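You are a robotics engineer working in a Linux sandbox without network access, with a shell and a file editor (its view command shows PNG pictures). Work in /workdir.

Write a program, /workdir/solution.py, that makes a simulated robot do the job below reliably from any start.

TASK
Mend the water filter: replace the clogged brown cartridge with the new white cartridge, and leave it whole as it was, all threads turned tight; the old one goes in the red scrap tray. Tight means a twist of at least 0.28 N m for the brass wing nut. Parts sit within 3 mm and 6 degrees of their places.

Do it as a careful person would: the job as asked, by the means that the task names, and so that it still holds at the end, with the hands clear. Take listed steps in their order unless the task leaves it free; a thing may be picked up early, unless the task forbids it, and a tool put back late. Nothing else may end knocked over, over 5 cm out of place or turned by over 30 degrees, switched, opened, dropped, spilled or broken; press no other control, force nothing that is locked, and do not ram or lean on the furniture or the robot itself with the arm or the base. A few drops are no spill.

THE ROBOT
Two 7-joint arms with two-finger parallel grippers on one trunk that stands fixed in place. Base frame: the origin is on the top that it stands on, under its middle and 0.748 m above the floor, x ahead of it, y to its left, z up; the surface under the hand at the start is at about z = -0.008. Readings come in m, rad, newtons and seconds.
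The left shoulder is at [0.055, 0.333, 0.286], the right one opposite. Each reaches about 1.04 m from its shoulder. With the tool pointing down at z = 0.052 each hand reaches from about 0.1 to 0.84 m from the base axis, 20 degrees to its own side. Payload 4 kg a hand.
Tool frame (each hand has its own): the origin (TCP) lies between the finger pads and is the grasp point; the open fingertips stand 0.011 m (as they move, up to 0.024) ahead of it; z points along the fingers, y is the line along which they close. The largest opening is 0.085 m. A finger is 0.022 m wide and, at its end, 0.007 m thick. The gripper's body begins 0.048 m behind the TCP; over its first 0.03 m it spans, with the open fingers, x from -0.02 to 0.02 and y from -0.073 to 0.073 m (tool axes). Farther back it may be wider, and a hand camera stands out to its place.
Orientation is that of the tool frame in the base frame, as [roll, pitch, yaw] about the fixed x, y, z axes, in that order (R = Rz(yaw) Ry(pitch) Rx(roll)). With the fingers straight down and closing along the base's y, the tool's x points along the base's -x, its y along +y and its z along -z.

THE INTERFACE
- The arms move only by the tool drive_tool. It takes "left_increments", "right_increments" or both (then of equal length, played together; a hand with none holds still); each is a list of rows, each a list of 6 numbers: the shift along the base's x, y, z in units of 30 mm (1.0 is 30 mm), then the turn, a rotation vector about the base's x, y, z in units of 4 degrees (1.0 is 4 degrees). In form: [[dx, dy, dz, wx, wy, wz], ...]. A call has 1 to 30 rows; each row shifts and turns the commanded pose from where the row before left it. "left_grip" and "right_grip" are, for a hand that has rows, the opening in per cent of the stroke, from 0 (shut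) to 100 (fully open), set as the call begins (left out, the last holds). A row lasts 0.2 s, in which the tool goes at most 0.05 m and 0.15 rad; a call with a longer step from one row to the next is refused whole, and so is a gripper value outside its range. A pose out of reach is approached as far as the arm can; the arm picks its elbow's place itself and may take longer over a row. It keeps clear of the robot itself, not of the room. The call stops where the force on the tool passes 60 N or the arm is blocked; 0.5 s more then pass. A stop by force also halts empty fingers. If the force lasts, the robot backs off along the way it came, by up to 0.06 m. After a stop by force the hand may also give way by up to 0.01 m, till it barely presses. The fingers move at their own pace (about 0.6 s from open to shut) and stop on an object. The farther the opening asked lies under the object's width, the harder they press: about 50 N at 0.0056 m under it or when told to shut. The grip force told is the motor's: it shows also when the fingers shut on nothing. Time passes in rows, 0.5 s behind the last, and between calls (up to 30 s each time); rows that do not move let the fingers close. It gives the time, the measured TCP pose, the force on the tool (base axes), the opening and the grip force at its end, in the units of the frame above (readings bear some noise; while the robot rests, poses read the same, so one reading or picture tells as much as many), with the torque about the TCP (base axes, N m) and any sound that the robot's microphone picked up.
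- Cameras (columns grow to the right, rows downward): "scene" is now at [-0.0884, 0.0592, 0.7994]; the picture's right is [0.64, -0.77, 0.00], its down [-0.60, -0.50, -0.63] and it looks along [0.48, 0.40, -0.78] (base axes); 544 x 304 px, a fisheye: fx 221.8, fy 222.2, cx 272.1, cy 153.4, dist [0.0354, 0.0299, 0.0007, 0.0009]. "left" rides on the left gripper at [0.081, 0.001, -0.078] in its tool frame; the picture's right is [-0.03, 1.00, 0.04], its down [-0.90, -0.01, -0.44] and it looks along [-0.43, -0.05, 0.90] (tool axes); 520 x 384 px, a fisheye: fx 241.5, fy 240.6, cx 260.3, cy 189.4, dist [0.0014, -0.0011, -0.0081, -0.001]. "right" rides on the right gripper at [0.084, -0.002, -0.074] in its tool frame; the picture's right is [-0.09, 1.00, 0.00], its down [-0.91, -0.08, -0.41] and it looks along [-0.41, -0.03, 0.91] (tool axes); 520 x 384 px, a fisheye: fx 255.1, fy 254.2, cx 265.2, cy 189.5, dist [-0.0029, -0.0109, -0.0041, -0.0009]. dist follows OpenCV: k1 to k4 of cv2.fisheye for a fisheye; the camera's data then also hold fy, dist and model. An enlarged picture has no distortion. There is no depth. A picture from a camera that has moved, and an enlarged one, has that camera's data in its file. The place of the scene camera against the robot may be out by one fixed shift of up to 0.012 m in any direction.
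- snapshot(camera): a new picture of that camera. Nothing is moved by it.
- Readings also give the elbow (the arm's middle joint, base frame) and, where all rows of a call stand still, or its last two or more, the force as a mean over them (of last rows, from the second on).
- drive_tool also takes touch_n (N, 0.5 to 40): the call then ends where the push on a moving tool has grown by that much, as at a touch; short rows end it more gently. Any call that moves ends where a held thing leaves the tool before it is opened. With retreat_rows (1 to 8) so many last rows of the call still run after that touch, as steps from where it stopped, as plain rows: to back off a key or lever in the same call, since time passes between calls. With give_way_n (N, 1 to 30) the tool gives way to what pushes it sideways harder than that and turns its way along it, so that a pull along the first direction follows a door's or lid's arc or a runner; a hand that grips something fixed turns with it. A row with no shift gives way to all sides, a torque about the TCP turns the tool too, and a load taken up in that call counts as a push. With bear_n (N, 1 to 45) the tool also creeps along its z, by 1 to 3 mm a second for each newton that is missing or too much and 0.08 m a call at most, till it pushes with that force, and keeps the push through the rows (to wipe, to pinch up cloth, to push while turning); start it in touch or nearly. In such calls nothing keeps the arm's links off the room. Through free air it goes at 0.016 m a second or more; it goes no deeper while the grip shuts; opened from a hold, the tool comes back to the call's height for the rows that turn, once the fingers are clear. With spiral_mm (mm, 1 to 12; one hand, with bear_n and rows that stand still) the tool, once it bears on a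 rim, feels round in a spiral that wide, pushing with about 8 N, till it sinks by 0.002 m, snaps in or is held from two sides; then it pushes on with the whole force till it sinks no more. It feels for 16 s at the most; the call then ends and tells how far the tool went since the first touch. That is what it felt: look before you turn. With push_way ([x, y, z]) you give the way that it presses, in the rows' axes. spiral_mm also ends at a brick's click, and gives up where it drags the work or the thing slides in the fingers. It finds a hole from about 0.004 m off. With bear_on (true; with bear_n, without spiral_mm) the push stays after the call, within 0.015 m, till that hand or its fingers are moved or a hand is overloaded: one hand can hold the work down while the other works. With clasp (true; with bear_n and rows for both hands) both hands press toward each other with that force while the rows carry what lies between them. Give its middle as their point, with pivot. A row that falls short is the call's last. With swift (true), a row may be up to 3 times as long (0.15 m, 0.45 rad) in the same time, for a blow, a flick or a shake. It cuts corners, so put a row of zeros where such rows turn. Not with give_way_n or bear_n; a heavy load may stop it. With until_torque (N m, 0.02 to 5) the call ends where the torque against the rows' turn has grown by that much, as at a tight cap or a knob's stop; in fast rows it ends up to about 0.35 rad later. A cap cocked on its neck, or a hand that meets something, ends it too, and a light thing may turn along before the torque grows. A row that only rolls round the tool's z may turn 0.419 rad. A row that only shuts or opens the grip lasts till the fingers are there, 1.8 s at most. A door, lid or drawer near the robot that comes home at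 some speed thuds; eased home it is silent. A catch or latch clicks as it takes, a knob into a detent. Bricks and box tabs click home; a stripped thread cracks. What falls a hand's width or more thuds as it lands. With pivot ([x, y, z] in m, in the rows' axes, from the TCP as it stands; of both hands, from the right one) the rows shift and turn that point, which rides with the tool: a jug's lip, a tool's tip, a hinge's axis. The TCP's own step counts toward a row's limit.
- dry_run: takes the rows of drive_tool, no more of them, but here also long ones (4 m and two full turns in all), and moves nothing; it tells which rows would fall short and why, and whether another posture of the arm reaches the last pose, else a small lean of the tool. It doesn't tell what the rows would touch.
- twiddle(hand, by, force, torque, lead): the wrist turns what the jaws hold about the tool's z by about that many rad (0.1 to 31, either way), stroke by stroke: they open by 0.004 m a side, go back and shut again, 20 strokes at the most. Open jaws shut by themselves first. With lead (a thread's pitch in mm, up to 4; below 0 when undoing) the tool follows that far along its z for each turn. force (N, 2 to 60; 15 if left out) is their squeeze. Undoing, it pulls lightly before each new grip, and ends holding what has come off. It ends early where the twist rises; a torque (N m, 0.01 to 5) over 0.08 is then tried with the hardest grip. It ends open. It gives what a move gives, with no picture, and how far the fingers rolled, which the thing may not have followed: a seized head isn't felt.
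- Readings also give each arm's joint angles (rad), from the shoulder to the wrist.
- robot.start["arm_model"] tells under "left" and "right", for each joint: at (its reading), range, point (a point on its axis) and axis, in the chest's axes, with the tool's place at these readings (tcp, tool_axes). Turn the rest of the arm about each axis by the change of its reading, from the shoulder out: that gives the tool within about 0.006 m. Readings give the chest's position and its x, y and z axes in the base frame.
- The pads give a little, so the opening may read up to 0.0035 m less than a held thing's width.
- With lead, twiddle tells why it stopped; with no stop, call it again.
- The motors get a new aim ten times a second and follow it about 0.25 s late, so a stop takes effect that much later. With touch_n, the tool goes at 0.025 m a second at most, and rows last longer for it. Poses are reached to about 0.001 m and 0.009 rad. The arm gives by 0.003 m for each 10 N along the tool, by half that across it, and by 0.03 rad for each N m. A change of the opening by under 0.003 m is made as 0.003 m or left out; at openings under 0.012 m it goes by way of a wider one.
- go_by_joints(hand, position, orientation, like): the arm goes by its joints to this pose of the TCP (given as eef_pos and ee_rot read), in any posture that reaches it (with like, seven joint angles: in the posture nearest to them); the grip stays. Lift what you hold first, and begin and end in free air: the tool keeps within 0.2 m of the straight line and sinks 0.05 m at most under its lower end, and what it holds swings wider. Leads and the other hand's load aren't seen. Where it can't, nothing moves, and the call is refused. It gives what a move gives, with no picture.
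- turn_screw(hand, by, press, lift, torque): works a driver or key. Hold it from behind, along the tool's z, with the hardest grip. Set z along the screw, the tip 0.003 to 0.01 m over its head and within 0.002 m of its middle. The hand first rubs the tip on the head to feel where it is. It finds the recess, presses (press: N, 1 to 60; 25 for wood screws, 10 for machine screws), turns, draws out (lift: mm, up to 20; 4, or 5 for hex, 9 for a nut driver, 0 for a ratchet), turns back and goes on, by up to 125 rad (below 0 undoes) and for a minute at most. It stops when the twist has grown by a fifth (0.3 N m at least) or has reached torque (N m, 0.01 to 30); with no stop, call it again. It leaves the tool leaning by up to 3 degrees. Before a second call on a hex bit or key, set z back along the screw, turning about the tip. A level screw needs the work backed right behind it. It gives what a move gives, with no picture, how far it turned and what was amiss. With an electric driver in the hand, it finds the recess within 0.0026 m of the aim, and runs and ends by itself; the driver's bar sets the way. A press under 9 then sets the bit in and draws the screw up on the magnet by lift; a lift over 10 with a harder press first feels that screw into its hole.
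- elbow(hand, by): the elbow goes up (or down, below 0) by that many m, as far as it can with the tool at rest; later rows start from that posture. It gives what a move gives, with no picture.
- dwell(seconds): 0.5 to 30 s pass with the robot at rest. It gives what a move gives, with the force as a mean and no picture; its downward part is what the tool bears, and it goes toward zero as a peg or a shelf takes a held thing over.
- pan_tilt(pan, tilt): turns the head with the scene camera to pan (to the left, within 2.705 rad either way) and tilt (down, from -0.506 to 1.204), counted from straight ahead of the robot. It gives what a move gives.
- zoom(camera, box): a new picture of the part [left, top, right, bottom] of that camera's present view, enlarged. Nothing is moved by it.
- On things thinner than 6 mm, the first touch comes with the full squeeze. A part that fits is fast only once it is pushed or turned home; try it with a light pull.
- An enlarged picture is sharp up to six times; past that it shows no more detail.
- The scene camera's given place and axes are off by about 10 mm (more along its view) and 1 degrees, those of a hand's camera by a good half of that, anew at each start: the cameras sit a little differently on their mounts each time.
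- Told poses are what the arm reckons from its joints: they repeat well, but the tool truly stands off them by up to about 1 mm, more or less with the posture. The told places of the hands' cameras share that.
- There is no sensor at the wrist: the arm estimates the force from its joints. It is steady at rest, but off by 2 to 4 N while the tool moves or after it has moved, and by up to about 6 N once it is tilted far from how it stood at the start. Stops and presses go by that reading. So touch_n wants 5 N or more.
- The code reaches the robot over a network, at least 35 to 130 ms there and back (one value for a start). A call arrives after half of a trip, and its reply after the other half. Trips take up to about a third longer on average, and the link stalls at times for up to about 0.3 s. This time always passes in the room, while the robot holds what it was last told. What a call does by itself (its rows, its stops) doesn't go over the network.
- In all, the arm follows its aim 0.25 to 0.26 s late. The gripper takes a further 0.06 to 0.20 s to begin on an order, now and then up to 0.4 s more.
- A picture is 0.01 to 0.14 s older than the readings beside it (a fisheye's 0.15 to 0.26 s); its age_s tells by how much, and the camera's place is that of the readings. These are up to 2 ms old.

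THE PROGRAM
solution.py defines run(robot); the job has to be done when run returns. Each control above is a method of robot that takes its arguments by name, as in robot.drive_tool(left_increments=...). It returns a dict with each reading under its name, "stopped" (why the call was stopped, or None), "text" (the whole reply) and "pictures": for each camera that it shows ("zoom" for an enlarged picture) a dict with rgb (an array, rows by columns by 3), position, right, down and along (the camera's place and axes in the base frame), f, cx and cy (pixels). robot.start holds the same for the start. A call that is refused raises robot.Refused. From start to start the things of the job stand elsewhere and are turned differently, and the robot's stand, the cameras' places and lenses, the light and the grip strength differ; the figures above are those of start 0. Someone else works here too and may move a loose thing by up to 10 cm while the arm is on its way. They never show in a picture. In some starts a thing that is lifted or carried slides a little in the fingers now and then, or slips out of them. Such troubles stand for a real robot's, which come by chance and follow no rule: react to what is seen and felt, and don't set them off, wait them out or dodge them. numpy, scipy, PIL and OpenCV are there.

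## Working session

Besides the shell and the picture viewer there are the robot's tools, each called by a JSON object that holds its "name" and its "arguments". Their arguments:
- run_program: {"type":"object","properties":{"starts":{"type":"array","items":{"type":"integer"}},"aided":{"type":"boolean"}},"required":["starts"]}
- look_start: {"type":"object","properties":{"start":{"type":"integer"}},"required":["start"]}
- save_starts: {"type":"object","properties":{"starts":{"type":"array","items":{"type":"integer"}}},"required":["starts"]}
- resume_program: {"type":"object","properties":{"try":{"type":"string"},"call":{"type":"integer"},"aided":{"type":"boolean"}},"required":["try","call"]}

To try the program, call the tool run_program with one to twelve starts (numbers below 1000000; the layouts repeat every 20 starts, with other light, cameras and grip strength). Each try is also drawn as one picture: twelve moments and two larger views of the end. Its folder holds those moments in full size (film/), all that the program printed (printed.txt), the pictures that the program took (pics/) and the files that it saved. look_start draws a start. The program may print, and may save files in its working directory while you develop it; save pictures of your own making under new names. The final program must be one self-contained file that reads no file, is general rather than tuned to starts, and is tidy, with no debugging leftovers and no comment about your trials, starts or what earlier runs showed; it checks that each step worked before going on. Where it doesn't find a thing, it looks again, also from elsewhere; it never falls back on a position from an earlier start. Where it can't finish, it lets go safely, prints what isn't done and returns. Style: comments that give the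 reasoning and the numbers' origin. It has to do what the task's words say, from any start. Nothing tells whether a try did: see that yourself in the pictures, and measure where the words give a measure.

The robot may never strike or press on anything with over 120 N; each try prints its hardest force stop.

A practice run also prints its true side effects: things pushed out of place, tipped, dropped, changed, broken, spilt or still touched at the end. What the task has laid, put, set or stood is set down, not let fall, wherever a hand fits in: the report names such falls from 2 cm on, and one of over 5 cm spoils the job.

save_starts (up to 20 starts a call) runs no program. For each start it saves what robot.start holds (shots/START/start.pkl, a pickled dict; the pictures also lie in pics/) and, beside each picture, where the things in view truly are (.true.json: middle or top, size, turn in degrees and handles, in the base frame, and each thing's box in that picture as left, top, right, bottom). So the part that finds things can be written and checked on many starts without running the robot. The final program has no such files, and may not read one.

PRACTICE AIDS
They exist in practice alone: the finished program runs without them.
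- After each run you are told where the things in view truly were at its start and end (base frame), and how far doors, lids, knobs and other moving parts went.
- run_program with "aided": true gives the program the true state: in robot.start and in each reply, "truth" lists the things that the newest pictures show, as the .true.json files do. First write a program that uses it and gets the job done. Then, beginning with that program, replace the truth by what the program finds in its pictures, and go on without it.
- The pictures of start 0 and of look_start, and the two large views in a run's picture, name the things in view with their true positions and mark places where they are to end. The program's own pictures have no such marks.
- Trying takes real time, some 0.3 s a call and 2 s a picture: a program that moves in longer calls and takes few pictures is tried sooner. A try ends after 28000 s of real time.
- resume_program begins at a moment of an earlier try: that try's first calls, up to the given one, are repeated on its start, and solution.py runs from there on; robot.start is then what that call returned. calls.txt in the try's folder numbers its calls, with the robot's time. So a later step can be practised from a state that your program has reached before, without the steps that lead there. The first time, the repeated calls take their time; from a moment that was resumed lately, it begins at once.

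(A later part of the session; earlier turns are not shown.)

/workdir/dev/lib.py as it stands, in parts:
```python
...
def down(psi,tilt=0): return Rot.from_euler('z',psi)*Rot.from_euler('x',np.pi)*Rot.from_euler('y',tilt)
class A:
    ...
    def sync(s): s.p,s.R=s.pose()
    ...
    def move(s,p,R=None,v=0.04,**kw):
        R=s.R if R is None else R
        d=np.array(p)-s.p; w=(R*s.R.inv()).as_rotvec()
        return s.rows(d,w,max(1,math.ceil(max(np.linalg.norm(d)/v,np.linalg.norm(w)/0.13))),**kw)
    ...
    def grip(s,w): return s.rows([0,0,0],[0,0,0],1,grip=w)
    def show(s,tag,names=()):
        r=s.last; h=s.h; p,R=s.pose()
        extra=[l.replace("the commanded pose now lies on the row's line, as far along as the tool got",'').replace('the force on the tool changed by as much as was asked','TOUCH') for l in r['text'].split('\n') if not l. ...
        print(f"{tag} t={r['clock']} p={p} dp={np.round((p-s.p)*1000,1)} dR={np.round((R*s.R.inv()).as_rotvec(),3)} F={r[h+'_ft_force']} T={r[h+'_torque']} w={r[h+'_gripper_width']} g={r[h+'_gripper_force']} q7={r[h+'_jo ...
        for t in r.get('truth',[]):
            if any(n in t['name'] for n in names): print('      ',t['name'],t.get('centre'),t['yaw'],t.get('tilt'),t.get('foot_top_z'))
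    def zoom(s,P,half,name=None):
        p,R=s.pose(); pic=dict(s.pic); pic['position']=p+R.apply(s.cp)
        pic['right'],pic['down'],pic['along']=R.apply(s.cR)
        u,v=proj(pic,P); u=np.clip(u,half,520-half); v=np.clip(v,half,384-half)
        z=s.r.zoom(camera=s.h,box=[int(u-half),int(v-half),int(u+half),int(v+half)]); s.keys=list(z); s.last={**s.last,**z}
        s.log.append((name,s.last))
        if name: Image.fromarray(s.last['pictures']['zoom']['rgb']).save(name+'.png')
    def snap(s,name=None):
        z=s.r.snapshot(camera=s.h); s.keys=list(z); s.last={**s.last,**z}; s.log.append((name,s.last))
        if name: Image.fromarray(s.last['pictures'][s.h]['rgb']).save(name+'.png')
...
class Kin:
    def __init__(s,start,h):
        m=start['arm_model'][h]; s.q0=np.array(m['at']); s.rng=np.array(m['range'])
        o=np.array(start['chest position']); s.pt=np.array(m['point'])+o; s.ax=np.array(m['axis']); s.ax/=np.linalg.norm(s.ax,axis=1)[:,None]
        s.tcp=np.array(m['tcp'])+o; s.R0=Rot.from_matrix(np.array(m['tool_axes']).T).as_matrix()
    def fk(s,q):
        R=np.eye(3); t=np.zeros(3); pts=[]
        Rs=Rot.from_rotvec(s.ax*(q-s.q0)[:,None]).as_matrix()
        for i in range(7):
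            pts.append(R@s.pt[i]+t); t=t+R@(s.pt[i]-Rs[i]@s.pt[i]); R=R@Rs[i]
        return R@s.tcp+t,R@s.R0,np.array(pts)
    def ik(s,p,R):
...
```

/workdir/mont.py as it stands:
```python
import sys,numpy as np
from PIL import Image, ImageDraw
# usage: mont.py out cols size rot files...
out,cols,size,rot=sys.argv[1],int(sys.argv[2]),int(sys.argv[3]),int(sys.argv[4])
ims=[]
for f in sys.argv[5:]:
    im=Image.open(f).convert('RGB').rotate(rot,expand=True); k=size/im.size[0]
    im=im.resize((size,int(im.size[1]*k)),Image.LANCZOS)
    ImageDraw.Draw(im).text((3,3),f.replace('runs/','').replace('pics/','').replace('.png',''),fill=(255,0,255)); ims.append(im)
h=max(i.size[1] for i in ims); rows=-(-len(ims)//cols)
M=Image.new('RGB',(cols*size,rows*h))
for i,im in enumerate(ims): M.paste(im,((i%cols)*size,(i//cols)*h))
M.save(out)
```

{"name": "run_program", "arguments": {"starts": [0,2,4,6,7,8,11,13,14,16,17,19], "aided": true}}

```text
start 0: the program ran to its end; ended at 43 s after 25 calls; force stops 0; side effects: none; picture: runs/010_start0/film.png
truly, at the start (base frame, m): white cartridge middle [0.13, 0.24, 0.037], turned 86.0 degrees; black sealing cap middle [0.37, 0.236, 0.131], turned -146.0 degrees; clear filter dome middle [0.37, 0.236, 0.103], turned -146.0 degrees; brass wing nut middle [0.37, 0.236, 0.18], turned -146.0 degrees; clogged brown cartridge middle [0.37, 0.236, 0.082], turned -146.0 degrees; bore scrap top [0.589, 0.36, -0.004], turned -140.0 degrees; leaflet middle [0.498, -0.083, 0.119], turned -162.0 degrees
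truly, at the end (base frame, m): white cartridge middle [0.13, 0.24, 0.037], turned 86.0 degrees; black sealing cap middle [0.37, 0.236, 0.131], turned -146.0 degrees; clear filter dome middle [0.37, 0.236, 0.103], turned -146.0 degrees; brass wing nut middle [0.37, 0.236, 0.18], turned -146.0 degrees; clogged brown cartridge middle [0.37, 0.236, 0.082], turned -146.0 degrees; bore scrap top [0.589, 0.36, -0.004], turned -140.0 degrees; red scrap tray middle [0.589, 0.36, 0.006], turned -140.0 degrees; leaflet middle [0.498, -0.083, 0.119], turned -162.0 degrees
go t=8.4 p=[0.3559 0.5317 0.8193] dp=[-0.1  0.  -0.4] dR=[-0.002 -0.005  0.001] F=[1.1, -1.1, -0.1] T=[0.18, 0.18, 0.39] w=0.0852 g=0.1 q7=-0.002 
    [-0.6017  0.      0.      0.35    0.      1.85    0.    ] [-0.929, 0.002, -0.321, 0.358, -0.005, 1.838, -0.002]
39

start 2: the program ran to its end; ended at 47 s after 28 calls; force stops 0; side effects: none; picture: runs/010_start2/film.png
truly, at the start (base frame, m): white cartridge middle [0.285, -0.23, 0.039], turned -70.0 degrees; black sealing cap middle [0.289, -0.019, 0.14], turned -87.0 degrees; clear filter dome middle [0.289, -0.019, 0.11], turned -87.0 degrees; brass wing nut middle [0.289, -0.019, 0.195], turned -61.0 degrees; clogged brown cartridge middle [0.289, -0.019, 0.087], turned -87.0 degrees; bore scrap top [0.292, 0.235, -0.006], turned -80.0 degrees; leaflet middle [0.504, 0.001, 0.127], turned -95.0 degrees; red scrap tray middle [0.292, 0.235, 0.006], turned -80.0 degrees
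truly, at the end (base frame, m): white cartridge middle [0.285, -0.23, 0.039], turned -70.0 degrees; black sealing cap middle [0.289, -0.019, 0.14], turned -87.0 degrees; clear filter dome middle [0.289, -0.019, 0.11], turned -87.0 degrees; brass wing nut middle [0.289, -0.019, 0.195], turned -61.0 degrees; clogged brown cartridge middle [0.289, -0.019, 0.087], turned -87.0 degrees; bore scrap top [0.292, 0.235, -0.006], turned -80.0 degrees; leaflet middle [0.504, 0.001, 0.127], turned -95.0 degrees
go t=8.2 p=[ 0.4173 -0.3281  0.8205] dp=[-0.7 -0.2  0.7] dR=[ 0.    -0.002  0.001] F=[2.2, 0.7, 1.0] T=[-0.02, 0.07, -0.18] w=0.0851 g=0.0 q7=-0.002 
    [0.0016 0.     0.     0.35   0.     1.85   0.    ] [0.286, -0.009, 0.271, 0.358, 0.014, 1.85, -0.002]
go t=16.4 p=[0.4181 0.3295 0.8198] dp=[0.1 0.1 0.1] dR=[ 0.002  0.004 -0.004] F=[-1.2, 0.1, -1.2] T=[0.22, -0.54, -0.12] w=0.0851 g=0.0 q7=0.005 
    [-0.0016  0.      0.      0.35    0.      1.85    0.    ] [-0.145, 0.016, -0.145, 0.323, -0.002, 1.866, 0.005]
42

start 4: the program ran to its end; ended at 49 s after 28 calls; force stops 0; side effects: none; picture: runs/010_start4/film.png
truly, at the start (base frame, m): white cartridge middle [0.171, 0.064, 0.035], turned 52.0 degrees; black sealing cap middle [0.336, 0.176, 0.123], turned -138.0 degrees; clear filter dome middle [0.336, 0.176, 0.096], turned -138.0 degrees; brass wing nut middle [0.336, 0.176, 0.169], turned -138.0 degrees; clogged brown cartridge middle [0.336, 0.176, 0.077], turned -138.0 degrees; bore scrap top [0.521, 0.346, -0.003], turned -120.0 degrees; leaflet middle [0.594, -0.025, 0.131], turned -126.0 degrees; red scrap tray middle [0.521, 0.346, 0.008], turned -120.0 degrees
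truly, at the end (base frame, m): white cartridge middle [0.171, 0.064, 0.035], turned 52.0 degrees; black sealing cap middle [0.336, 0.176, 0.123], turned -138.0 degrees; clear filter dome middle [0.336, 0.176, 0.096], turned -138.0 degrees; brass wing nut middle [0.336, 0.176, 0.169], turned -138.0 degrees; clogged brown cartridge middle [0.336, 0.176, 0.077], turned -138.0 degrees; bore scrap top [0.521, 0.346, -0.003], turned -120.0 degrees
go t=15.4 p=[0.3577 0.5292 0.8201] dp=[-0.1  0.5  0.4] dR=[-0.007 -0.001  0.006] F=[0.3, -1.9, -1.5] T=[0.4, -0.16, 0.35] w=0.0853 g=0.2 q7=-0.005 
    [-0.5918  0.      0.      0.35    0.      1.85    0.    ] [-0.38, 0.0, 0.22, 0.342, -0.007, 1.861, -0.005]
50

start 6: the program ran to its end; ended at 47 s after 28 calls; force stops 0; side effects: none; picture: runs/010_start6/film.png
truly, at the start (base frame, m): white cartridge middle [0.416, 0.196, 0.04], turned -158.0 degrees; black sealing cap middle [0.503, 0.077, 0.135], turned -177.0 degrees; clear filter dome middle [0.503, 0.077, 0.106], turned -177.0 degrees; brass wing nut middle [0.503, 0.077, 0.186], turned -41.0 degrees; clogged brown cartridge middle [0.503, 0.077, 0.085], turned -177.0 degrees; bore scrap top [0.753, 0.087, -0.002], turned 165.0 degrees; leaflet middle [0.431, -0.188, 0.123], turned -167.0 degrees
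truly, at the end (base frame, m): white cartridge middle [0.416, 0.196, 0.04], turned -158.0 degrees; black sealing cap middle [0.503, 0.077, 0.135], turned -177.0 degrees; clear filter dome middle [0.503, 0.077, 0.106], turned -177.0 degrees; brass wing nut middle [0.503, 0.077, 0.186], turned -41.0 degrees; clogged brown cartridge middle [0.503, 0.077, 0.085], turned -177.0 degrees; bore scrap top [0.753, 0.087, -0.002], turned 165.0 degrees; leaflet middle [0.431, -0.188, 0.123], turned -167.0 degrees
go t=8.8 p=[0.4057 0.4236 0.8196] dp=[ 0.1 -0.3 -0.1] dR=[0.001 0.003 0.004] F=[4.2, -1.2, 1.4] T=[-0.39, 0.29, 0.05] w=0.0851 g=0.1 q7=-0.01 
    [-0.2694  0.      0.      0.35    0.      1.85    0.    ] [-0.562, 0.016, -0.339, 0.328, 0.045, 1.861, -0.01]
48

start 7: the program ran to its end; ended at 47 s after 28 calls; force stops 0; side effects: none; picture: runs/010_start7/film.png
truly, at the start (base frame, m): white cartridge middle [0.212, -0.2, 0.045], turned -61.0 degrees; black sealing cap middle [0.238, -0.056, 0.147], turned -87.0 degrees; clear filter dome middle [0.238, -0.056, 0.116], turned -87.0 degrees; brass wing nut middle [0.238, -0.056, 0.202], turned 134.0 degrees; clogged brown cartridge middle [0.238, -0.056, 0.093], turned -87.0 degrees; bore scrap top [0.195, 0.206, 0.001], turned -74.0 degrees; leaflet middle [0.574, -0.082, 0.137], turned -90.0 degrees
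truly, at the end (base frame, m): white cartridge middle [0.212, -0.2, 0.045], turned -61.0 degrees; black sealing cap middle [0.238, -0.056, 0.147], turned -87.0 degrees; clear filter dome middle [0.238, -0.056, 0.116], turned -87.0 degrees; brass wing nut middle [0.238, -0.056, 0.202], turned 134.0 degrees; clogged brown cartridge middle [0.238, -0.056, 0.093], turned -87.0 degrees; bore scrap top [0.195, 0.206, 0.001], turned -74.0 degrees; leaflet middle [0.574, -0.082, 0.137], turned -90.0 degrees
go t=7.8 p=[ 0.4131 -0.3919  0.8197] dp=[ 0.4  0.1 -0.1] dR=[0.    0.003 0.002] F=[1.1, 1.2, -0.8] T=[0.09, -0.1, -0.35] w=0.0852 g=0.0 q7=0.003 
    [-0.1779  0.      0.      0.35    0.      1.85    0.    ] [0.246, -0.003, 0.428, 0.346, -0.003, 1.861, 0.003]
go t=15.7 p=[0.4123 0.2652 0.82  ] dp=[ 0.2 -0.1  0.1] dR=[ 0.003  0.002 -0.001] F=[-1.3, -3.0, 0.3] T=[0.13, -0.36, 0.48] w=0.0852 g=0.0 q7=0.003 
    [0.1779 0.     0.     0.35   0.     1.85   0.    ] [0.375, 0.0, 0.199, 0.344, -0.002, 1.857, 0.003]
48

start 8: the program ran to its end; ended at 45 s after 28 calls; force stops 0; side effects: none; picture: runs/010_start8/film.png
truly, at the start (base frame, m): white cartridge middle [0.065, -0.219, 0.041], turned 16.0 degrees; black sealing cap middle [0.266, -0.088, 0.131], turned -89.0 degrees; clear filter dome middle [0.266, -0.088, 0.104], turned -89.0 degrees; brass wing nut middle [0.266, -0.088, 0.179], turned -142.0 degrees; clogged brown cartridge middle [0.266, -0.088, 0.084], turned -89.0 degrees; bore scrap top [0.243, 0.188, 0.001], turned -72.0 degrees; leaflet middle [0.535, -0.042, 0.129], turned -101.0 degrees
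truly, at the end (base frame, m): white cartridge middle [0.065, -0.219, 0.041], turned 16.0 degrees; black sealing cap middle [0.266, -0.088, 0.131], turned -89.0 degrees; clear filter dome middle [0.266, -0.088, 0.104], turned -89.0 degrees; brass wing nut middle [0.266, -0.088, 0.179], turned -142.0 degrees; clogged brown cartridge middle [0.266, -0.088, 0.084], turned -89.0 degrees; bore scrap top [0.243, 0.188, 0.001], turned -72.0 degrees
go t=14.6 p=[ 0.4084 -0.4147  0.82  ] dp=[ 0.7 -0.1 -0. ] dR=[-0.002  0.    -0.004] F=[-0.2, -0.8, -1.3] T=[0.18, -0.18, 0.01] w=0.0851 g=0.1 q7=-0.002 
    [-0.2422  0.      0.      0.35    0.      1.85    0.    ] [-0.04, -0.003, 0.192, 0.354, 0.012, 1.85, -0.002]
47

start 11: the program ran to its end; ended at 47 s after 28 calls; force stops 0; side effects: none; picture: runs/010_start11/film.png
truly, at the start (base frame, m): white cartridge middle [0.426, -0.011, 0.043], turned -75.0 degrees; black sealing cap middle [0.573, 0.001, 0.14], turned -179.0 degrees; clear filter dome middle [0.573, 0.001, 0.111], turned -179.0 degrees; brass wing nut middle [0.573, 0.001, 0.191], turned -17.0 degrees; clogged brown cartridge middle [0.573, 0.001, 0.089], turned -179.0 degrees; bore scrap top [0.844, 0.028, 0.0], turned 172.0 degrees; leaflet middle [0.535, -0.294, 0.138], turned -180.0 degrees
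truly, at the end (base frame, m): white cartridge middle [0.426, -0.011, 0.043], turned -75.0 degrees; black sealing cap middle [0.573, 0.001, 0.14], turned -179.0 degrees; clear filter dome middle [0.573, 0.001, 0.111], turned -179.0 degrees; brass wing nut middle [0.573, 0.001, 0.191], turned -17.0 degrees; clogged brown cartridge middle [0.573, 0.001, 0.089], turned -179.0 degrees; bore scrap top [0.844, 0.028, 0.0], turned 172.0 degrees; leaflet middle [0.535, -0.294, 0.138], turned -180.0 degrees
go t=16.2 p=[ 0.4174 -0.3452  0.8199] dp=[-0.5 -0.3  0.3] dR=[ 0.001  0.002 -0.   ] F=[0.1, -3.9, -2.7] T=[0.17, 0.07, 0.4] w=0.0853 g=0.1 q7=-0.003 
    [-0.0453  0.      0.      0.35    0.      1.85    0.    ] [-0.253, 0.012, -0.222, 0.332, 0.012, 1.861, -0.003]
42

start 13: the program ran to its end; ended at 49 s after 28 calls; force stops 0; side effects: none; picture: runs/010_start13/film.png
truly, at the start (base frame, m): white cartridge middle [0.329, 0.35, 0.04], turned -88.0 degrees; black sealing cap middle [0.362, 0.185, 0.14], turned -148.0 degrees; clear filter dome middle [0.362, 0.185, 0.11], turned -148.0 degrees; brass wing nut middle [0.362, 0.185, 0.192], turned -148.0 degrees; clogged brown cartridge middle [0.362, 0.185, 0.087], turned -148.0 degrees; bore scrap top [0.573, 0.321, -0.004], turned -164.0 degrees; leaflet middle [0.513, -0.048, 0.127], turned -138.0 degrees
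truly, at the end (base frame, m): white cartridge middle [0.329, 0.35, 0.04], turned -88.0 degrees; black sealing cap middle [0.362, 0.185, 0.14], turned -148.0 degrees; clear filter dome middle [0.362, 0.185, 0.11], turned -148.0 degrees; brass wing nut middle [0.362, 0.185, 0.192], turned -148.0 degrees; clogged brown cartridge middle [0.362, 0.185, 0.087], turned -148.0 degrees; bore scrap top [0.573, 0.321, -0.004], turned -164.0 degrees; red scrap tray middle [0.573, 0.321, 0.007], turned -164.0 degrees
go t=8.4 p=[0.3606 0.5239 0.8195] dp=[ 0.  -0.6 -0.3] dR=[ 0.    -0.002  0.004] F=[0.9, -0.6, -3.1] T=[0.44, -0.14, 0.22] w=0.0852 g=0.0 q7=-0.003 
    [-0.5773  0.      0.      0.35    0.      1.85    0.    ] [-0.798, -0.003, -0.222, 0.363, 0.003, 1.838, -0.003]
go t=15.7 p=[ 0.3586 -0.1333  0.8195] dp=[-0.4  0.1 -0.2] dR=[-0.    -0.003  0.005] F=[-1.4, -0.7, 1.3] T=[-0.04, -0.25, 0.12] w=0.0852 g=0.1 q7=0.003 
    [0.5773 0.     0.     0.35   0.     1.85   0.    ] [0.693, -0.01, 0.112, 0.367, 0.003, 1.84, 0.003]
43

start 14: the program ran to its end; ended at 46 s after 28 calls; force stops 0; side effects: none; picture: runs/010_start14/film.png
truly, at the start (base frame, m): white cartridge middle [0.137, -0.234, 0.043], turned -63.0 degrees; black sealing cap middle [0.319, -0.022, 0.144], turned -85.0 degrees; clear filter dome middle [0.319, -0.022, 0.114], turned -85.0 degrees; brass wing nut middle [0.319, -0.022, 0.198], turned -85.0 degrees; clogged brown cartridge middle [0.319, -0.022, 0.091], turned -85.0 degrees; bore scrap top [0.319, 0.252, -0.002], turned -91.0 degrees; leaflet middle [0.671, -0.049, 0.117], turned -100.0 degrees; red scrap tray middle [0.319, 0.252, 0.009], turned -91.0 degrees
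truly, at the end (base frame, m): white cartridge middle [0.137, -0.234, 0.043], turned -63.0 degrees; black sealing cap middle [0.319, -0.022, 0.144], turned -85.0 degrees; clear filter dome middle [0.319, -0.022, 0.114], turned -85.0 degrees; brass wing nut middle [0.319, -0.022, 0.198], turned -85.0 degrees; clogged brown cartridge middle [0.319, -0.022, 0.091], turned -85.0 degrees; bore scrap top [0.319, 0.252, -0.002], turned -91.0 degrees
go t=15.6 p=[ 0.4172 -0.3518  0.82  ] dp=[-0.1 -0.2  0.3] dR=[ 0.002  0.    -0.001] F=[-0.6, 1.5, -1.0] T=[-0.28, -0.27, 0.05] w=0.0851 g=0.0 q7=-0.003 
    [-0.0639  0.      0.      0.35    0.      1.85    0.    ] [-0.293, 0.009, -0.236, 0.34, 0.005, 1.852, -0.003]
48

start 16: the program ran to its end; ended at 46 s after 28 calls; force stops 0; side effects: none; picture: runs/010_start16/film.png
truly, at the start (base frame, m): white cartridge middle [0.442, 0.114, 0.041], turned -83.0 degrees; black sealing cap middle [0.463, 0.026, 0.136], turned -176.0 degrees; clear filter dome middle [0.463, 0.026, 0.107], turned -176.0 degrees; brass wing nut middle [0.463, 0.026, 0.186], turned -176.0 degrees; clogged brown cartridge middle [0.463, 0.026, 0.086], turned -176.0 degrees; bore scrap top [0.701, 0.05, -0.002], turned -164.0 degrees; leaflet middle [0.396, -0.328, 0.132], turned -164.0 degrees
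truly, at the end (base frame, m): white cartridge middle [0.442, 0.114, 0.041], turned -83.0 degrees; black sealing cap middle [0.463, 0.026, 0.136], turned -176.0 degrees; clear filter dome middle [0.463, 0.026, 0.107], turned -176.0 degrees; brass wing nut middle [0.463, 0.026, 0.186], turned -176.0 degrees; clogged brown cartridge middle [0.463, 0.026, 0.086], turned -176.0 degrees; bore scrap top [0.701, 0.05, -0.002], turned -164.0 degrees; red scrap tray middle [0.701, 0.05, 0.009], turned -164.0 degrees
go t=8.0 p=[ 0.4169 -0.3     0.8196] dp=[ 0.2  0.1 -0.2] dR=[-0.001  0.005  0.001] F=[3.3, 1.6, 4.1] T=[-0.26, 0.64, -0.29] w=0.0852 g=0.1 q7=0.002 
    [0.0803 0.     0.     0.35   0.     1.85   0.    ] [0.323, 0.002, 0.248, 0.339, -0.002, 1.864, 0.002]
go t=16.4 p=[0.4167 0.3571 0.8196] dp=[-0.2 -0.2 -0.2] dR=[-0.002 -0.     0.003] F=[-2.7, -3.6, -1.1] T=[0.1, -0.38, 0.26] w=0.0852 g=0.0 q7=-0.007 
    [-0.0803  0.      0.      0.35    0.      1.85    0.    ] [0.199, -0.01, 0.26, 0.365, 0.017, 1.845, -0.007]
48

start 17: the program ran to its end; ended at 48 s after 28 calls; force stops 0; side effects: none; picture: runs/010_start17/film.png
truly, at the start (base frame, m): white cartridge middle [0.302, -0.213, 0.039], turned -28.0 degrees; black sealing cap middle [0.267, -0.024, 0.13], turned -76.0 degrees; clear filter dome middle [0.267, -0.024, 0.102], turned -76.0 degrees; brass wing nut middle [0.267, -0.024, 0.177], turned -76.0 degrees; clogged brown cartridge middle [0.267, -0.024, 0.082], turned -76.0 degrees; bore scrap top [0.199, 0.219, -0.001], turned -76.0 degrees; leaflet middle [0.516, 0.117, 0.137], turned -66.0 degrees; red scrap tray middle [0.199, 0.219, 0.011], turned -76.0 degrees
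truly, at the end (base frame, m): white cartridge middle [0.302, -0.213, 0.039], turned -28.0 degrees; black sealing cap middle [0.267, -0.024, 0.13], turned -76.0 degrees; clear filter dome middle [0.267, -0.024, 0.102], turned -76.0 degrees; brass wing nut middle [0.267, -0.024, 0.177], turned -76.0 degrees; clogged brown cartridge middle [0.267, -0.024, 0.082], turned -76.0 degrees; bore scrap top [0.199, 0.219, -0.001], turned -76.0 degrees; leaflet middle [0.516, 0.117, 0.137], turned -66.0 degrees
go t=8.1 p=[ 0.4177 -0.3439  0.8194] dp=[-0.1  0.3 -0.5] dR=[-0.001  0.001 -0.002] F=[0.6, 1.0, -1.5] T=[0.02, -0.22, 0.01] w=0.0851 g=0.3 q7=-0.005 
    [-0.0432  0.      0.      0.35    0.      1.85    0.    ] [0.3, -0.01, 0.321, 0.36, 0.023, 1.85, -0.005]
49

start 19: the program ran to its end; ended at 49 s after 28 calls; force stops 0; side effects: none; picture: runs/010_start19/film.png
truly, at the start (base frame, m): white cartridge middle [0.436, -0.092, 0.036], turned -162.0 degrees; black sealing cap middle [0.443, 0.076, 0.126], turned -168.0 degrees; clear filter dome middle [0.443, 0.076, 0.099], turned -168.0 degrees; brass wing nut middle [0.443, 0.076, 0.174], turned -168.0 degrees; clogged brown cartridge middle [0.443, 0.076, 0.079], turned -168.0 degrees; bore scrap top [0.67, 0.141, -0.003], turned 178.0 degrees; leaflet middle [0.596, -0.284, 0.117], turned -164.0 degrees
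truly, at the end (base frame, m): white cartridge middle [0.436, -0.092, 0.036], turned -162.0 degrees; black sealing cap middle [0.443, 0.076, 0.126], turned -168.0 degrees; clear filter dome middle [0.443, 0.076, 0.099], turned -168.0 degrees; brass wing nut middle [0.443, 0.076, 0.174], turned -168.0 degrees; clogged brown cartridge middle [0.443, 0.076, 0.079], turned -168.0 degrees; bore scrap top [0.67, 0.141, -0.003], turned 178.0 degrees; leaflet middle [0.596, -0.284, 0.117], turned -164.0 degrees; red scrap tray middle [0.67, 0.141, 0.008], turned 178.0 degrees
go t=8.4 p=[0.4181 0.3401 0.8201] dp=[ 0.1 -0.3  0.4] dR=[-0.001  0.003  0.001] F=[-0.1, -1.2, 2.2] T=[0.02, 0.24, 0.04] w=0.0853 g=0.1 q7=0.0 
    [-0.0329  0.      0.      0.35    0.      1.85    0.    ] [0.185, 0.0, 0.216, 0.346, 0.0, 1.857, 0.0]
go t=16.5 p=[ 0.4179 -0.3174  0.8194] dp=[ 0.1 -0.6 -0.3] dR=[ 0.003 -0.     0.003] F=[-2.0, 0.4, 0.8] T=[0.06, -0.19, 0.1] w=0.0853 g=0.0 q7=0.005 
    [0.0329 0.     0.     0.35   0.     1.85   0.    ] [-0.126, 0.0, -0.14, 0.356, -0.019, 1.843, 0.005]
50
```

```bash
cd /workdir; python3 mont.py pics/m.png 4 400 0 runs/010_start*/pics/005_zoom.png; ls runs/010_start2/pics | grep png | tr '\n' ' '; cat runs/010_start2/pics/005_zoom.json; python3 -c "
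from PIL import Image; print(Image.open('runs/010_start2/pics/005_zoom.png').size)"
```

```text
000_left.png 000_right.png 000_scene.png 006_scene.png 007_zoom.png 010_left.png 011_zoom.png 012_zoom.png 015_zoom.png 016_zoom.png 018_zoom.png 019_zoom.png 023_zoom.png 024_zoom.png 027_zoom.png 029_zoom.png 034_zoom.png Traceback (most recent call last):
  File "/workdir/mont.py", line 7, in <module>
    im=Image.open(f).convert('RGB').rotate(rot,expand=True); k=size/im.size[0]
       ~~~~~~~~~~^^^
    fp = builtins.open(filename, "rb")
FileNotFoundError: [Errno 2] No such file or directory: 'runs/010_start*/pics/005_zoom.png'
cat: runs/010_start2/pics/005_zoom.json: No such file or directory
Traceback (most recent call last):
  File "<string>", line 2, in <module>
    from PIL import Image; print(Image.open('runs/010_start2/pics/005_zoom.png').size)
                                 ~~~~~~~~~~^^^^^^^^^^^^^^^^^^^^^^^^^^^^^^^^^^^^^
FileNotFoundError: [Errno 2] No such file or directory: 'runs/010_start2/pics/005_zoom.png'
```

View /workdir/pics/m.png

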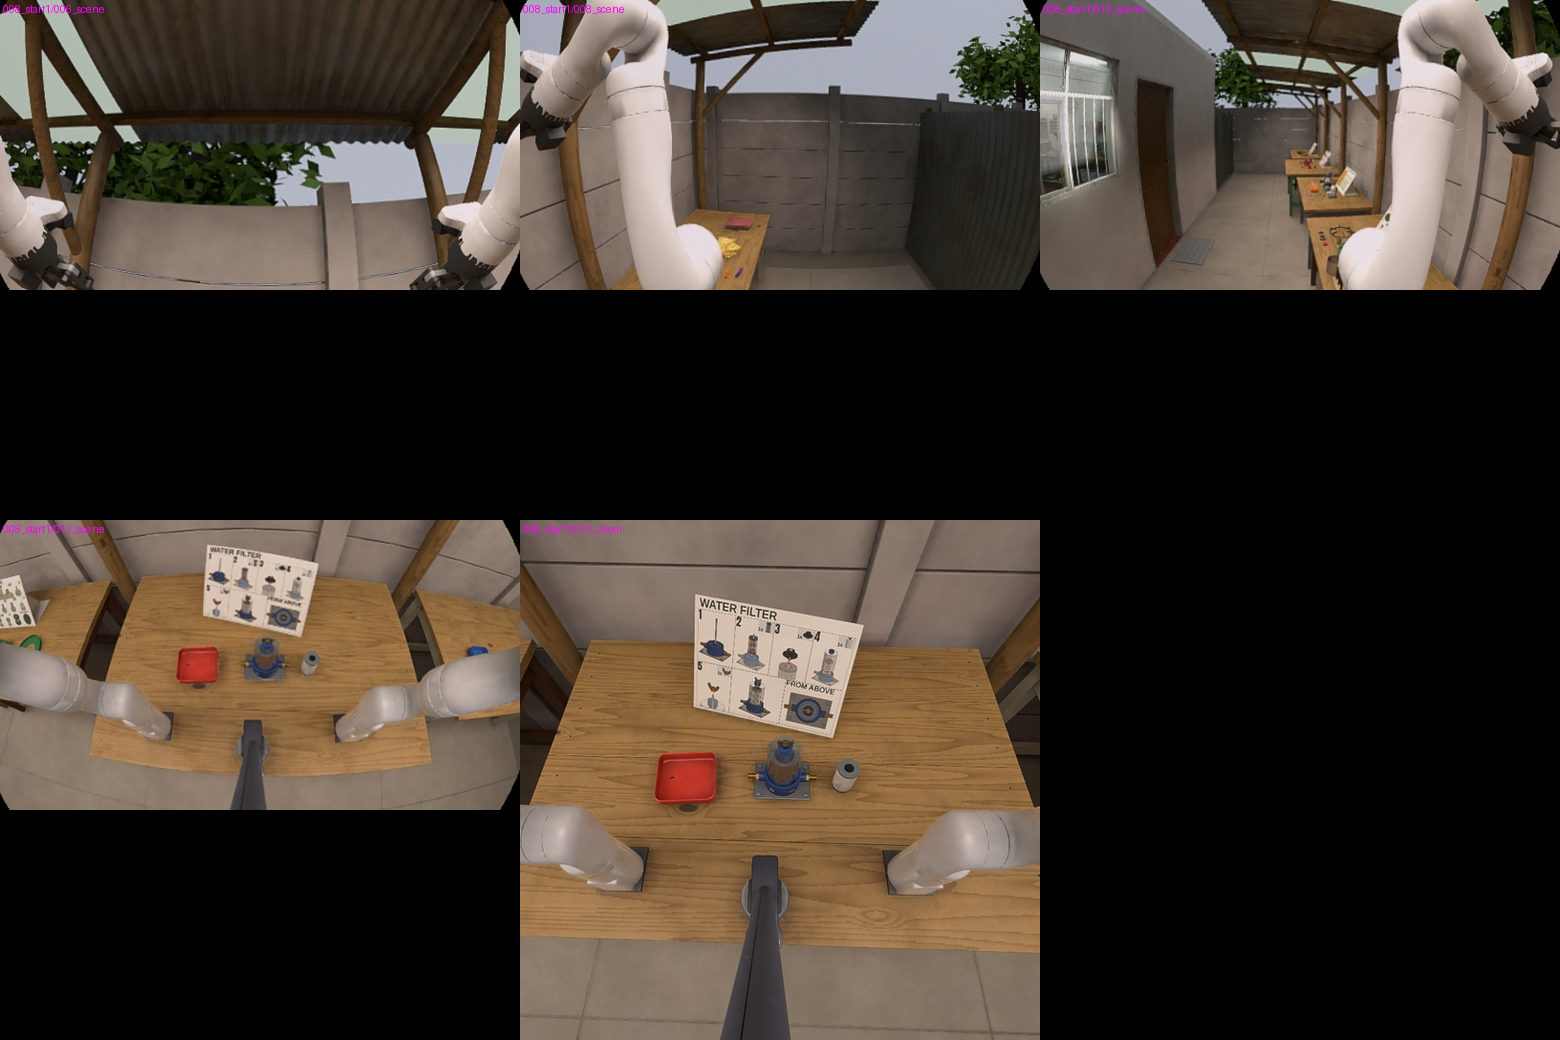

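```bash
cd /workdir; cat > dev/v.py <<'E'
import pickle,glob,re,numpy as np,cv2
from PIL import Image, ImageDraw
np.set_printoptions(precision=4,suppress=True,linewidth=200)
def logs(pat):
    fs=sorted(glob.glob(f'/workdir/runs/{pat}/log.pkl'),key=lambda f:[int(x) for x in re.findall(r'\d+',f)])
    for f in fs: yield f.split('/')[-2],pickle.load(open(f,'rb'))
def sheet(ims,cols,size,out='/workdir/pics/m.png',names=None):
    o=[]
    for i,a in enumerate(ims):
        im=Image.fromarray(np.ascontiguousarray(a)).convert('RGB'); k=size/im.size[0]; im=im.resize((size,int(im.size[1]*k)),Image.LANCZOS)
        if names: ImageDraw.Draw(im).text((3,3),str(names[i]),fill=(255,0,255))
        o.append(im)
    h=max(i.size[1] for i in o); M=Image.new('RGB',(cols*size,-(-len(o)//cols)*h))
    for i,im in enumerate(o): M.paste(im,((i%cols)*size,(i//cols)*h))
    M.save(out)
E
cd dev; python3 -c "
from v import *
L=list(logs('010_*'))
sheet([l['S'][1][1]['pictures']['zoom']['rgb'] for n,l in L],4,390,names=[n for n,l in L])
p=L[0][1]['S'][1][1]['pictures']['zoom']; print({k:(v if k!='rgb' else v.shape) for k,v in p.items()})
sheet([l['log'][k][1]['pictures']['zoom']['rgb'][::-1,::-1] for n,l in L[3::3] for k in (1,2,3,4,9)],5,310,out='/workdir/pics/m2.png')
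"
```

```text
{'position': array([-0.0906,  0.0475,  0.7897]), 'right': array([ 0.5654, -0.8248,  0.    ]), 'down': array([-0.6949, -0.4763, -0.5388]), 'along': array([ 0.4444,  0.3046, -0.8424]), 'f': 280.3, 'cx': 272.0, 'cy': 274.8, 'age_s': 0.191, 'rgb': (544, 544, 3)}
```

View /workdir/pics/m.png

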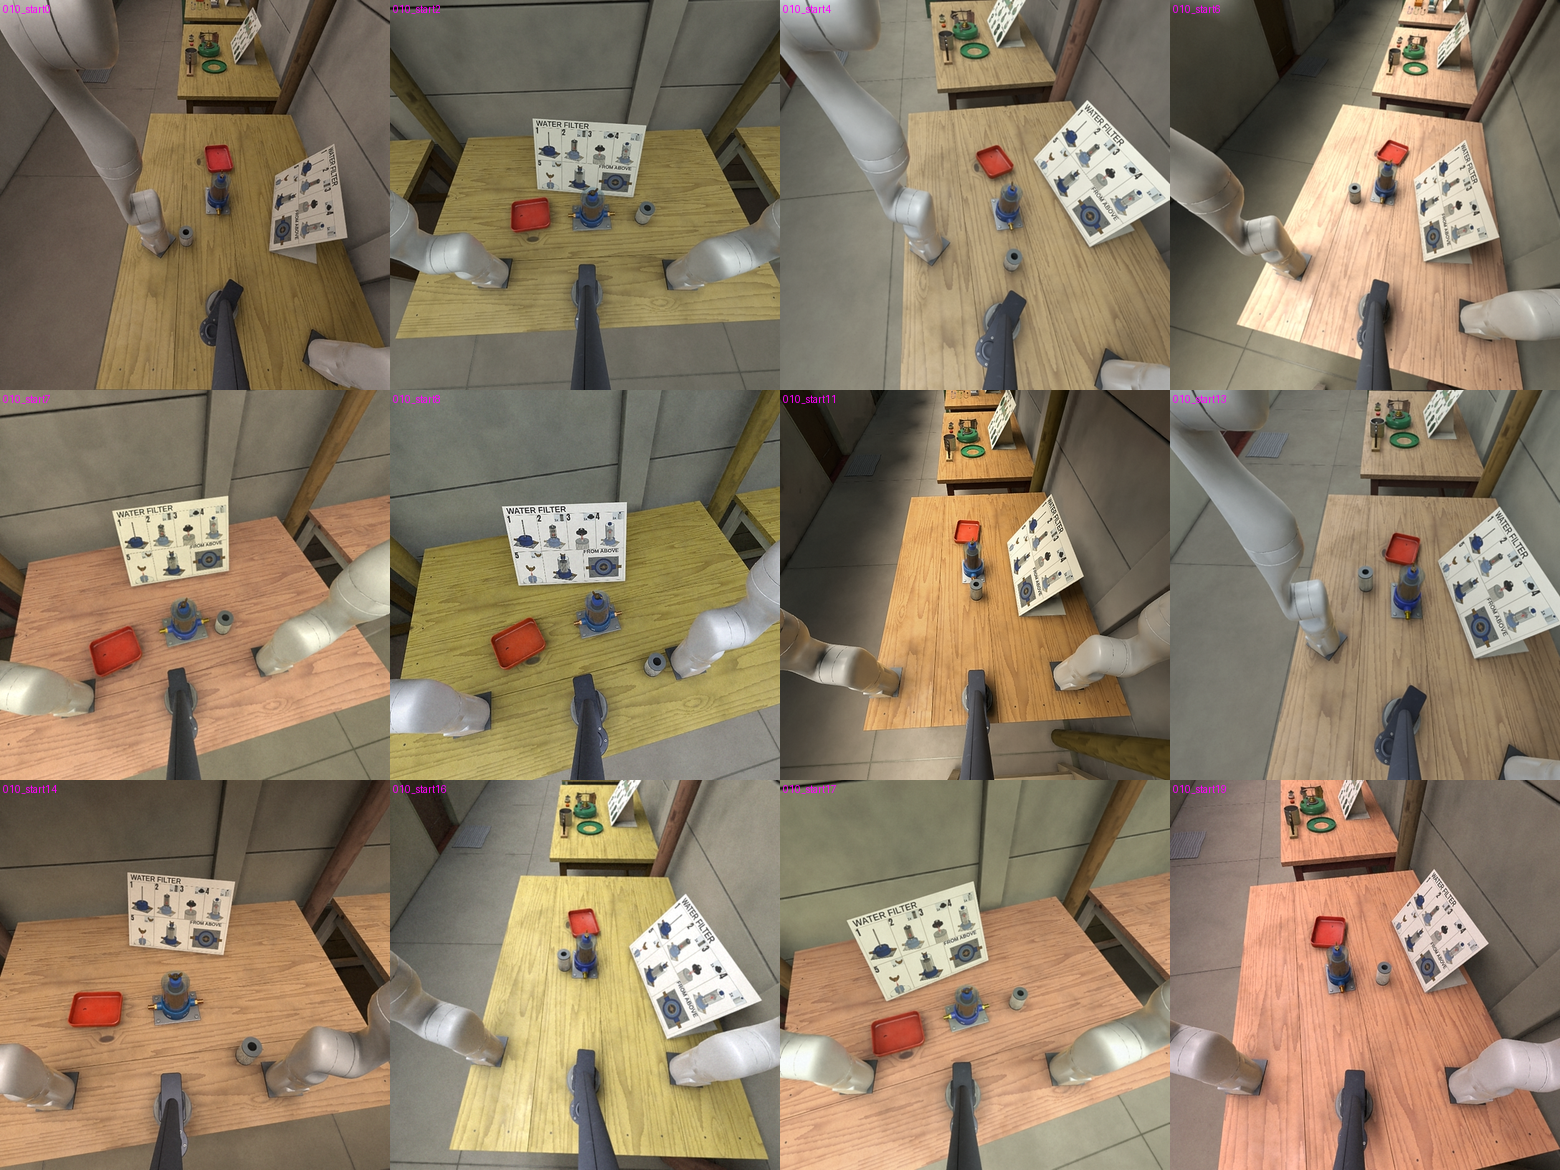

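View /workdir/pics/m2.png

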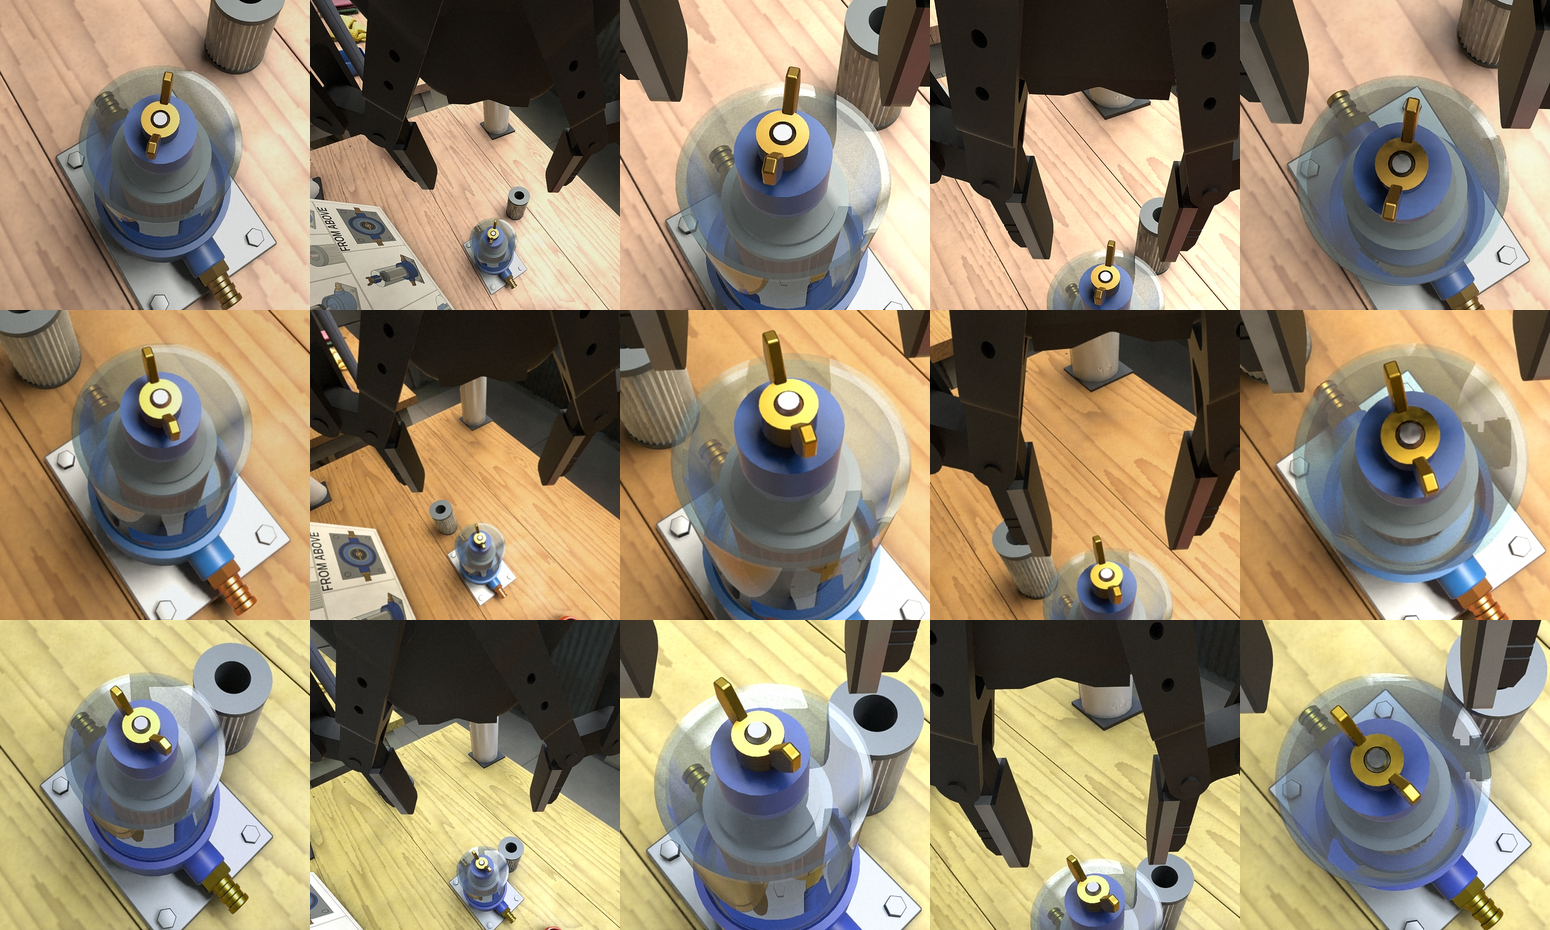

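```bash
cd /workdir; grep -n "20[345]\.[0-9] s" runs/007_start1/calls.txt; cat >> dev/lib.py <<'E'
def go(b,p,R,q=None):
    if q is None: q=b.k.ik(np.array(p),R)[0]
    b.last=b.r.go_by_joints(hand=b.h,position=[float(v) for v in p],orientation=[float(v) for v in R.as_euler('xyz')],like=[float(v) for v in q])
    b.p=np.array(p,float); b.R=R
    if b.last['stopped']: b.show('go')
def goq(b,q):
    p,R,_=b.k.fk(np.array(q,float)); go(b,p,Rot.from_matrix(R),q)
def at(xy,z): return np.array([xy[0],xy[1],z])
E
python3 - <<'E'
import pickle
s=pickle.load(open('/workdir/shots/1/start.pkl','rb'))
open('/workdir/dev/model1.py','w').write('MODEL='+repr({k:s[k] for k in('arm_model','chest position')})+'\n')
E
cat > dev/e7.py <<'E'
def run(robot):
    print([k for k in robot.start])
    r=robot.dwell(seconds=0.5); robot.start={**robot.start,**r}
    a=A(robot,'right'); a.k=Kin(MODEL,'right'); L=A(robot,'left'); L.k=Kin(MODEL,'left')
    goq(L,[0,0,0,0.35,0,1.85,0])
    c=np.array([0.2993,-0.041]); zt=-0.0085; R=down(0.9)
    def park(xy,z,name,w,R,zs=0.3):
        go(a,at(xy,zs),R); a.move(at(xy,z+0.008))
        a.move(at(xy,z-0.004),v=0.002,touch_n=5); a.show('touch',[name]); a.sync()
        a.grip(w); a.move(at(xy,z+0.05)); a.show('up',[name]); a.zoom(at(xy,z-0.02),70,'park_'+name)
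        a.move(at(xy,zs))
    park([0.32,-0.40],0.155-0.119+zt,'cap',0.06,R)
    # finger length by opening
    a.move([0.4,-0.4,0.04])
    for w in (0.085,0.07,0.054,0.034,0.017,0):
        a.move([0.4,-0.4,0.025],grip=w,still=4); a.move([0.4,-0.4,-0.003],v=0.002,touch_n=6); a.show('table'); a.sync()
    a.move([0.4,-0.4,0.3])
    go(a,at(c,0.3),R)
    a.move(at(c,0.16),grip=0.062); a.zoom(at(c,0.13),100,'old0')
    a.move(at(c,0.09),v=0.002,touch_n=6); a.show('old lower'); a.sync(); a.snap('old2')
    a.move(at(c,a.p[2]+0.005)); a.grip(0); a.show('old grip',['brown']); zg=a.p[2]
    a.move(a.p+[0,0,0.02],v=0.005); a.show('lift',['brown'])
    a.move(a.p+[0,0,0.18],v=0.02); a.show('lift',['brown']); a.snap('old3')
    park([0.297,0.209],zg-0.036-0.004,'brown',0.07,R,0.33)
    go(a,at(c,0.33),R); a.move(at(c,0.21),still=2); a.zoom(at(c,0.06),70,'seat0')
    a.move(at(c+0.07*np.array([np.cos(.9),np.sin(.9)]),0.21)); a.move(at(a.p,0.12),down(0.9,-0.3),still=2); a.zoom(at(c,0.05),60,'seat1')
    a.move(at(a.p,0.3),R)
    W=np.array([0.292,-0.2]); R2=down(-1.0)
    go(a,at(W,0.3),R2); a.move(at(W,zg-0.036+zt),still=2); a.zoom(at(W,0.07),110,'w0'); a.grip(0); a.show('white grip',['white'])
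    a.move(at(W,0.31)); go(a,at(c,0.31),R); a.move(at(c,zg+0.155),still=2); a.zoom(a.p-[0,0,.04],120,'w1')
    a.move(at(c+[0.003,0],zg+0.03),v=0.02,still=2); a.show('w',['white']); a.zoom(a.p-[0,0,.02],120,'w2')
    for off in (0.003,0.002,0.001,0):
        a.move(at(c+[off,0],zg+0.025)); a.move(at(c+[off,0],zg-0.004),v=0.003,touch_n=8); a.show('ins %g'%off,['white']); a.sync()
    a.grip(0.07); a.move(at(c,0.3)); a.show('done',['white'])
    pickle.dump(dict(log=a.log),open('log.pkl','wb'))
E
cat dev/lib.py dev/model1.py dev/e7.py > solution.py
```

```text
130:130 203.9 s drive_tool
131:131 204.0 s zoom
```

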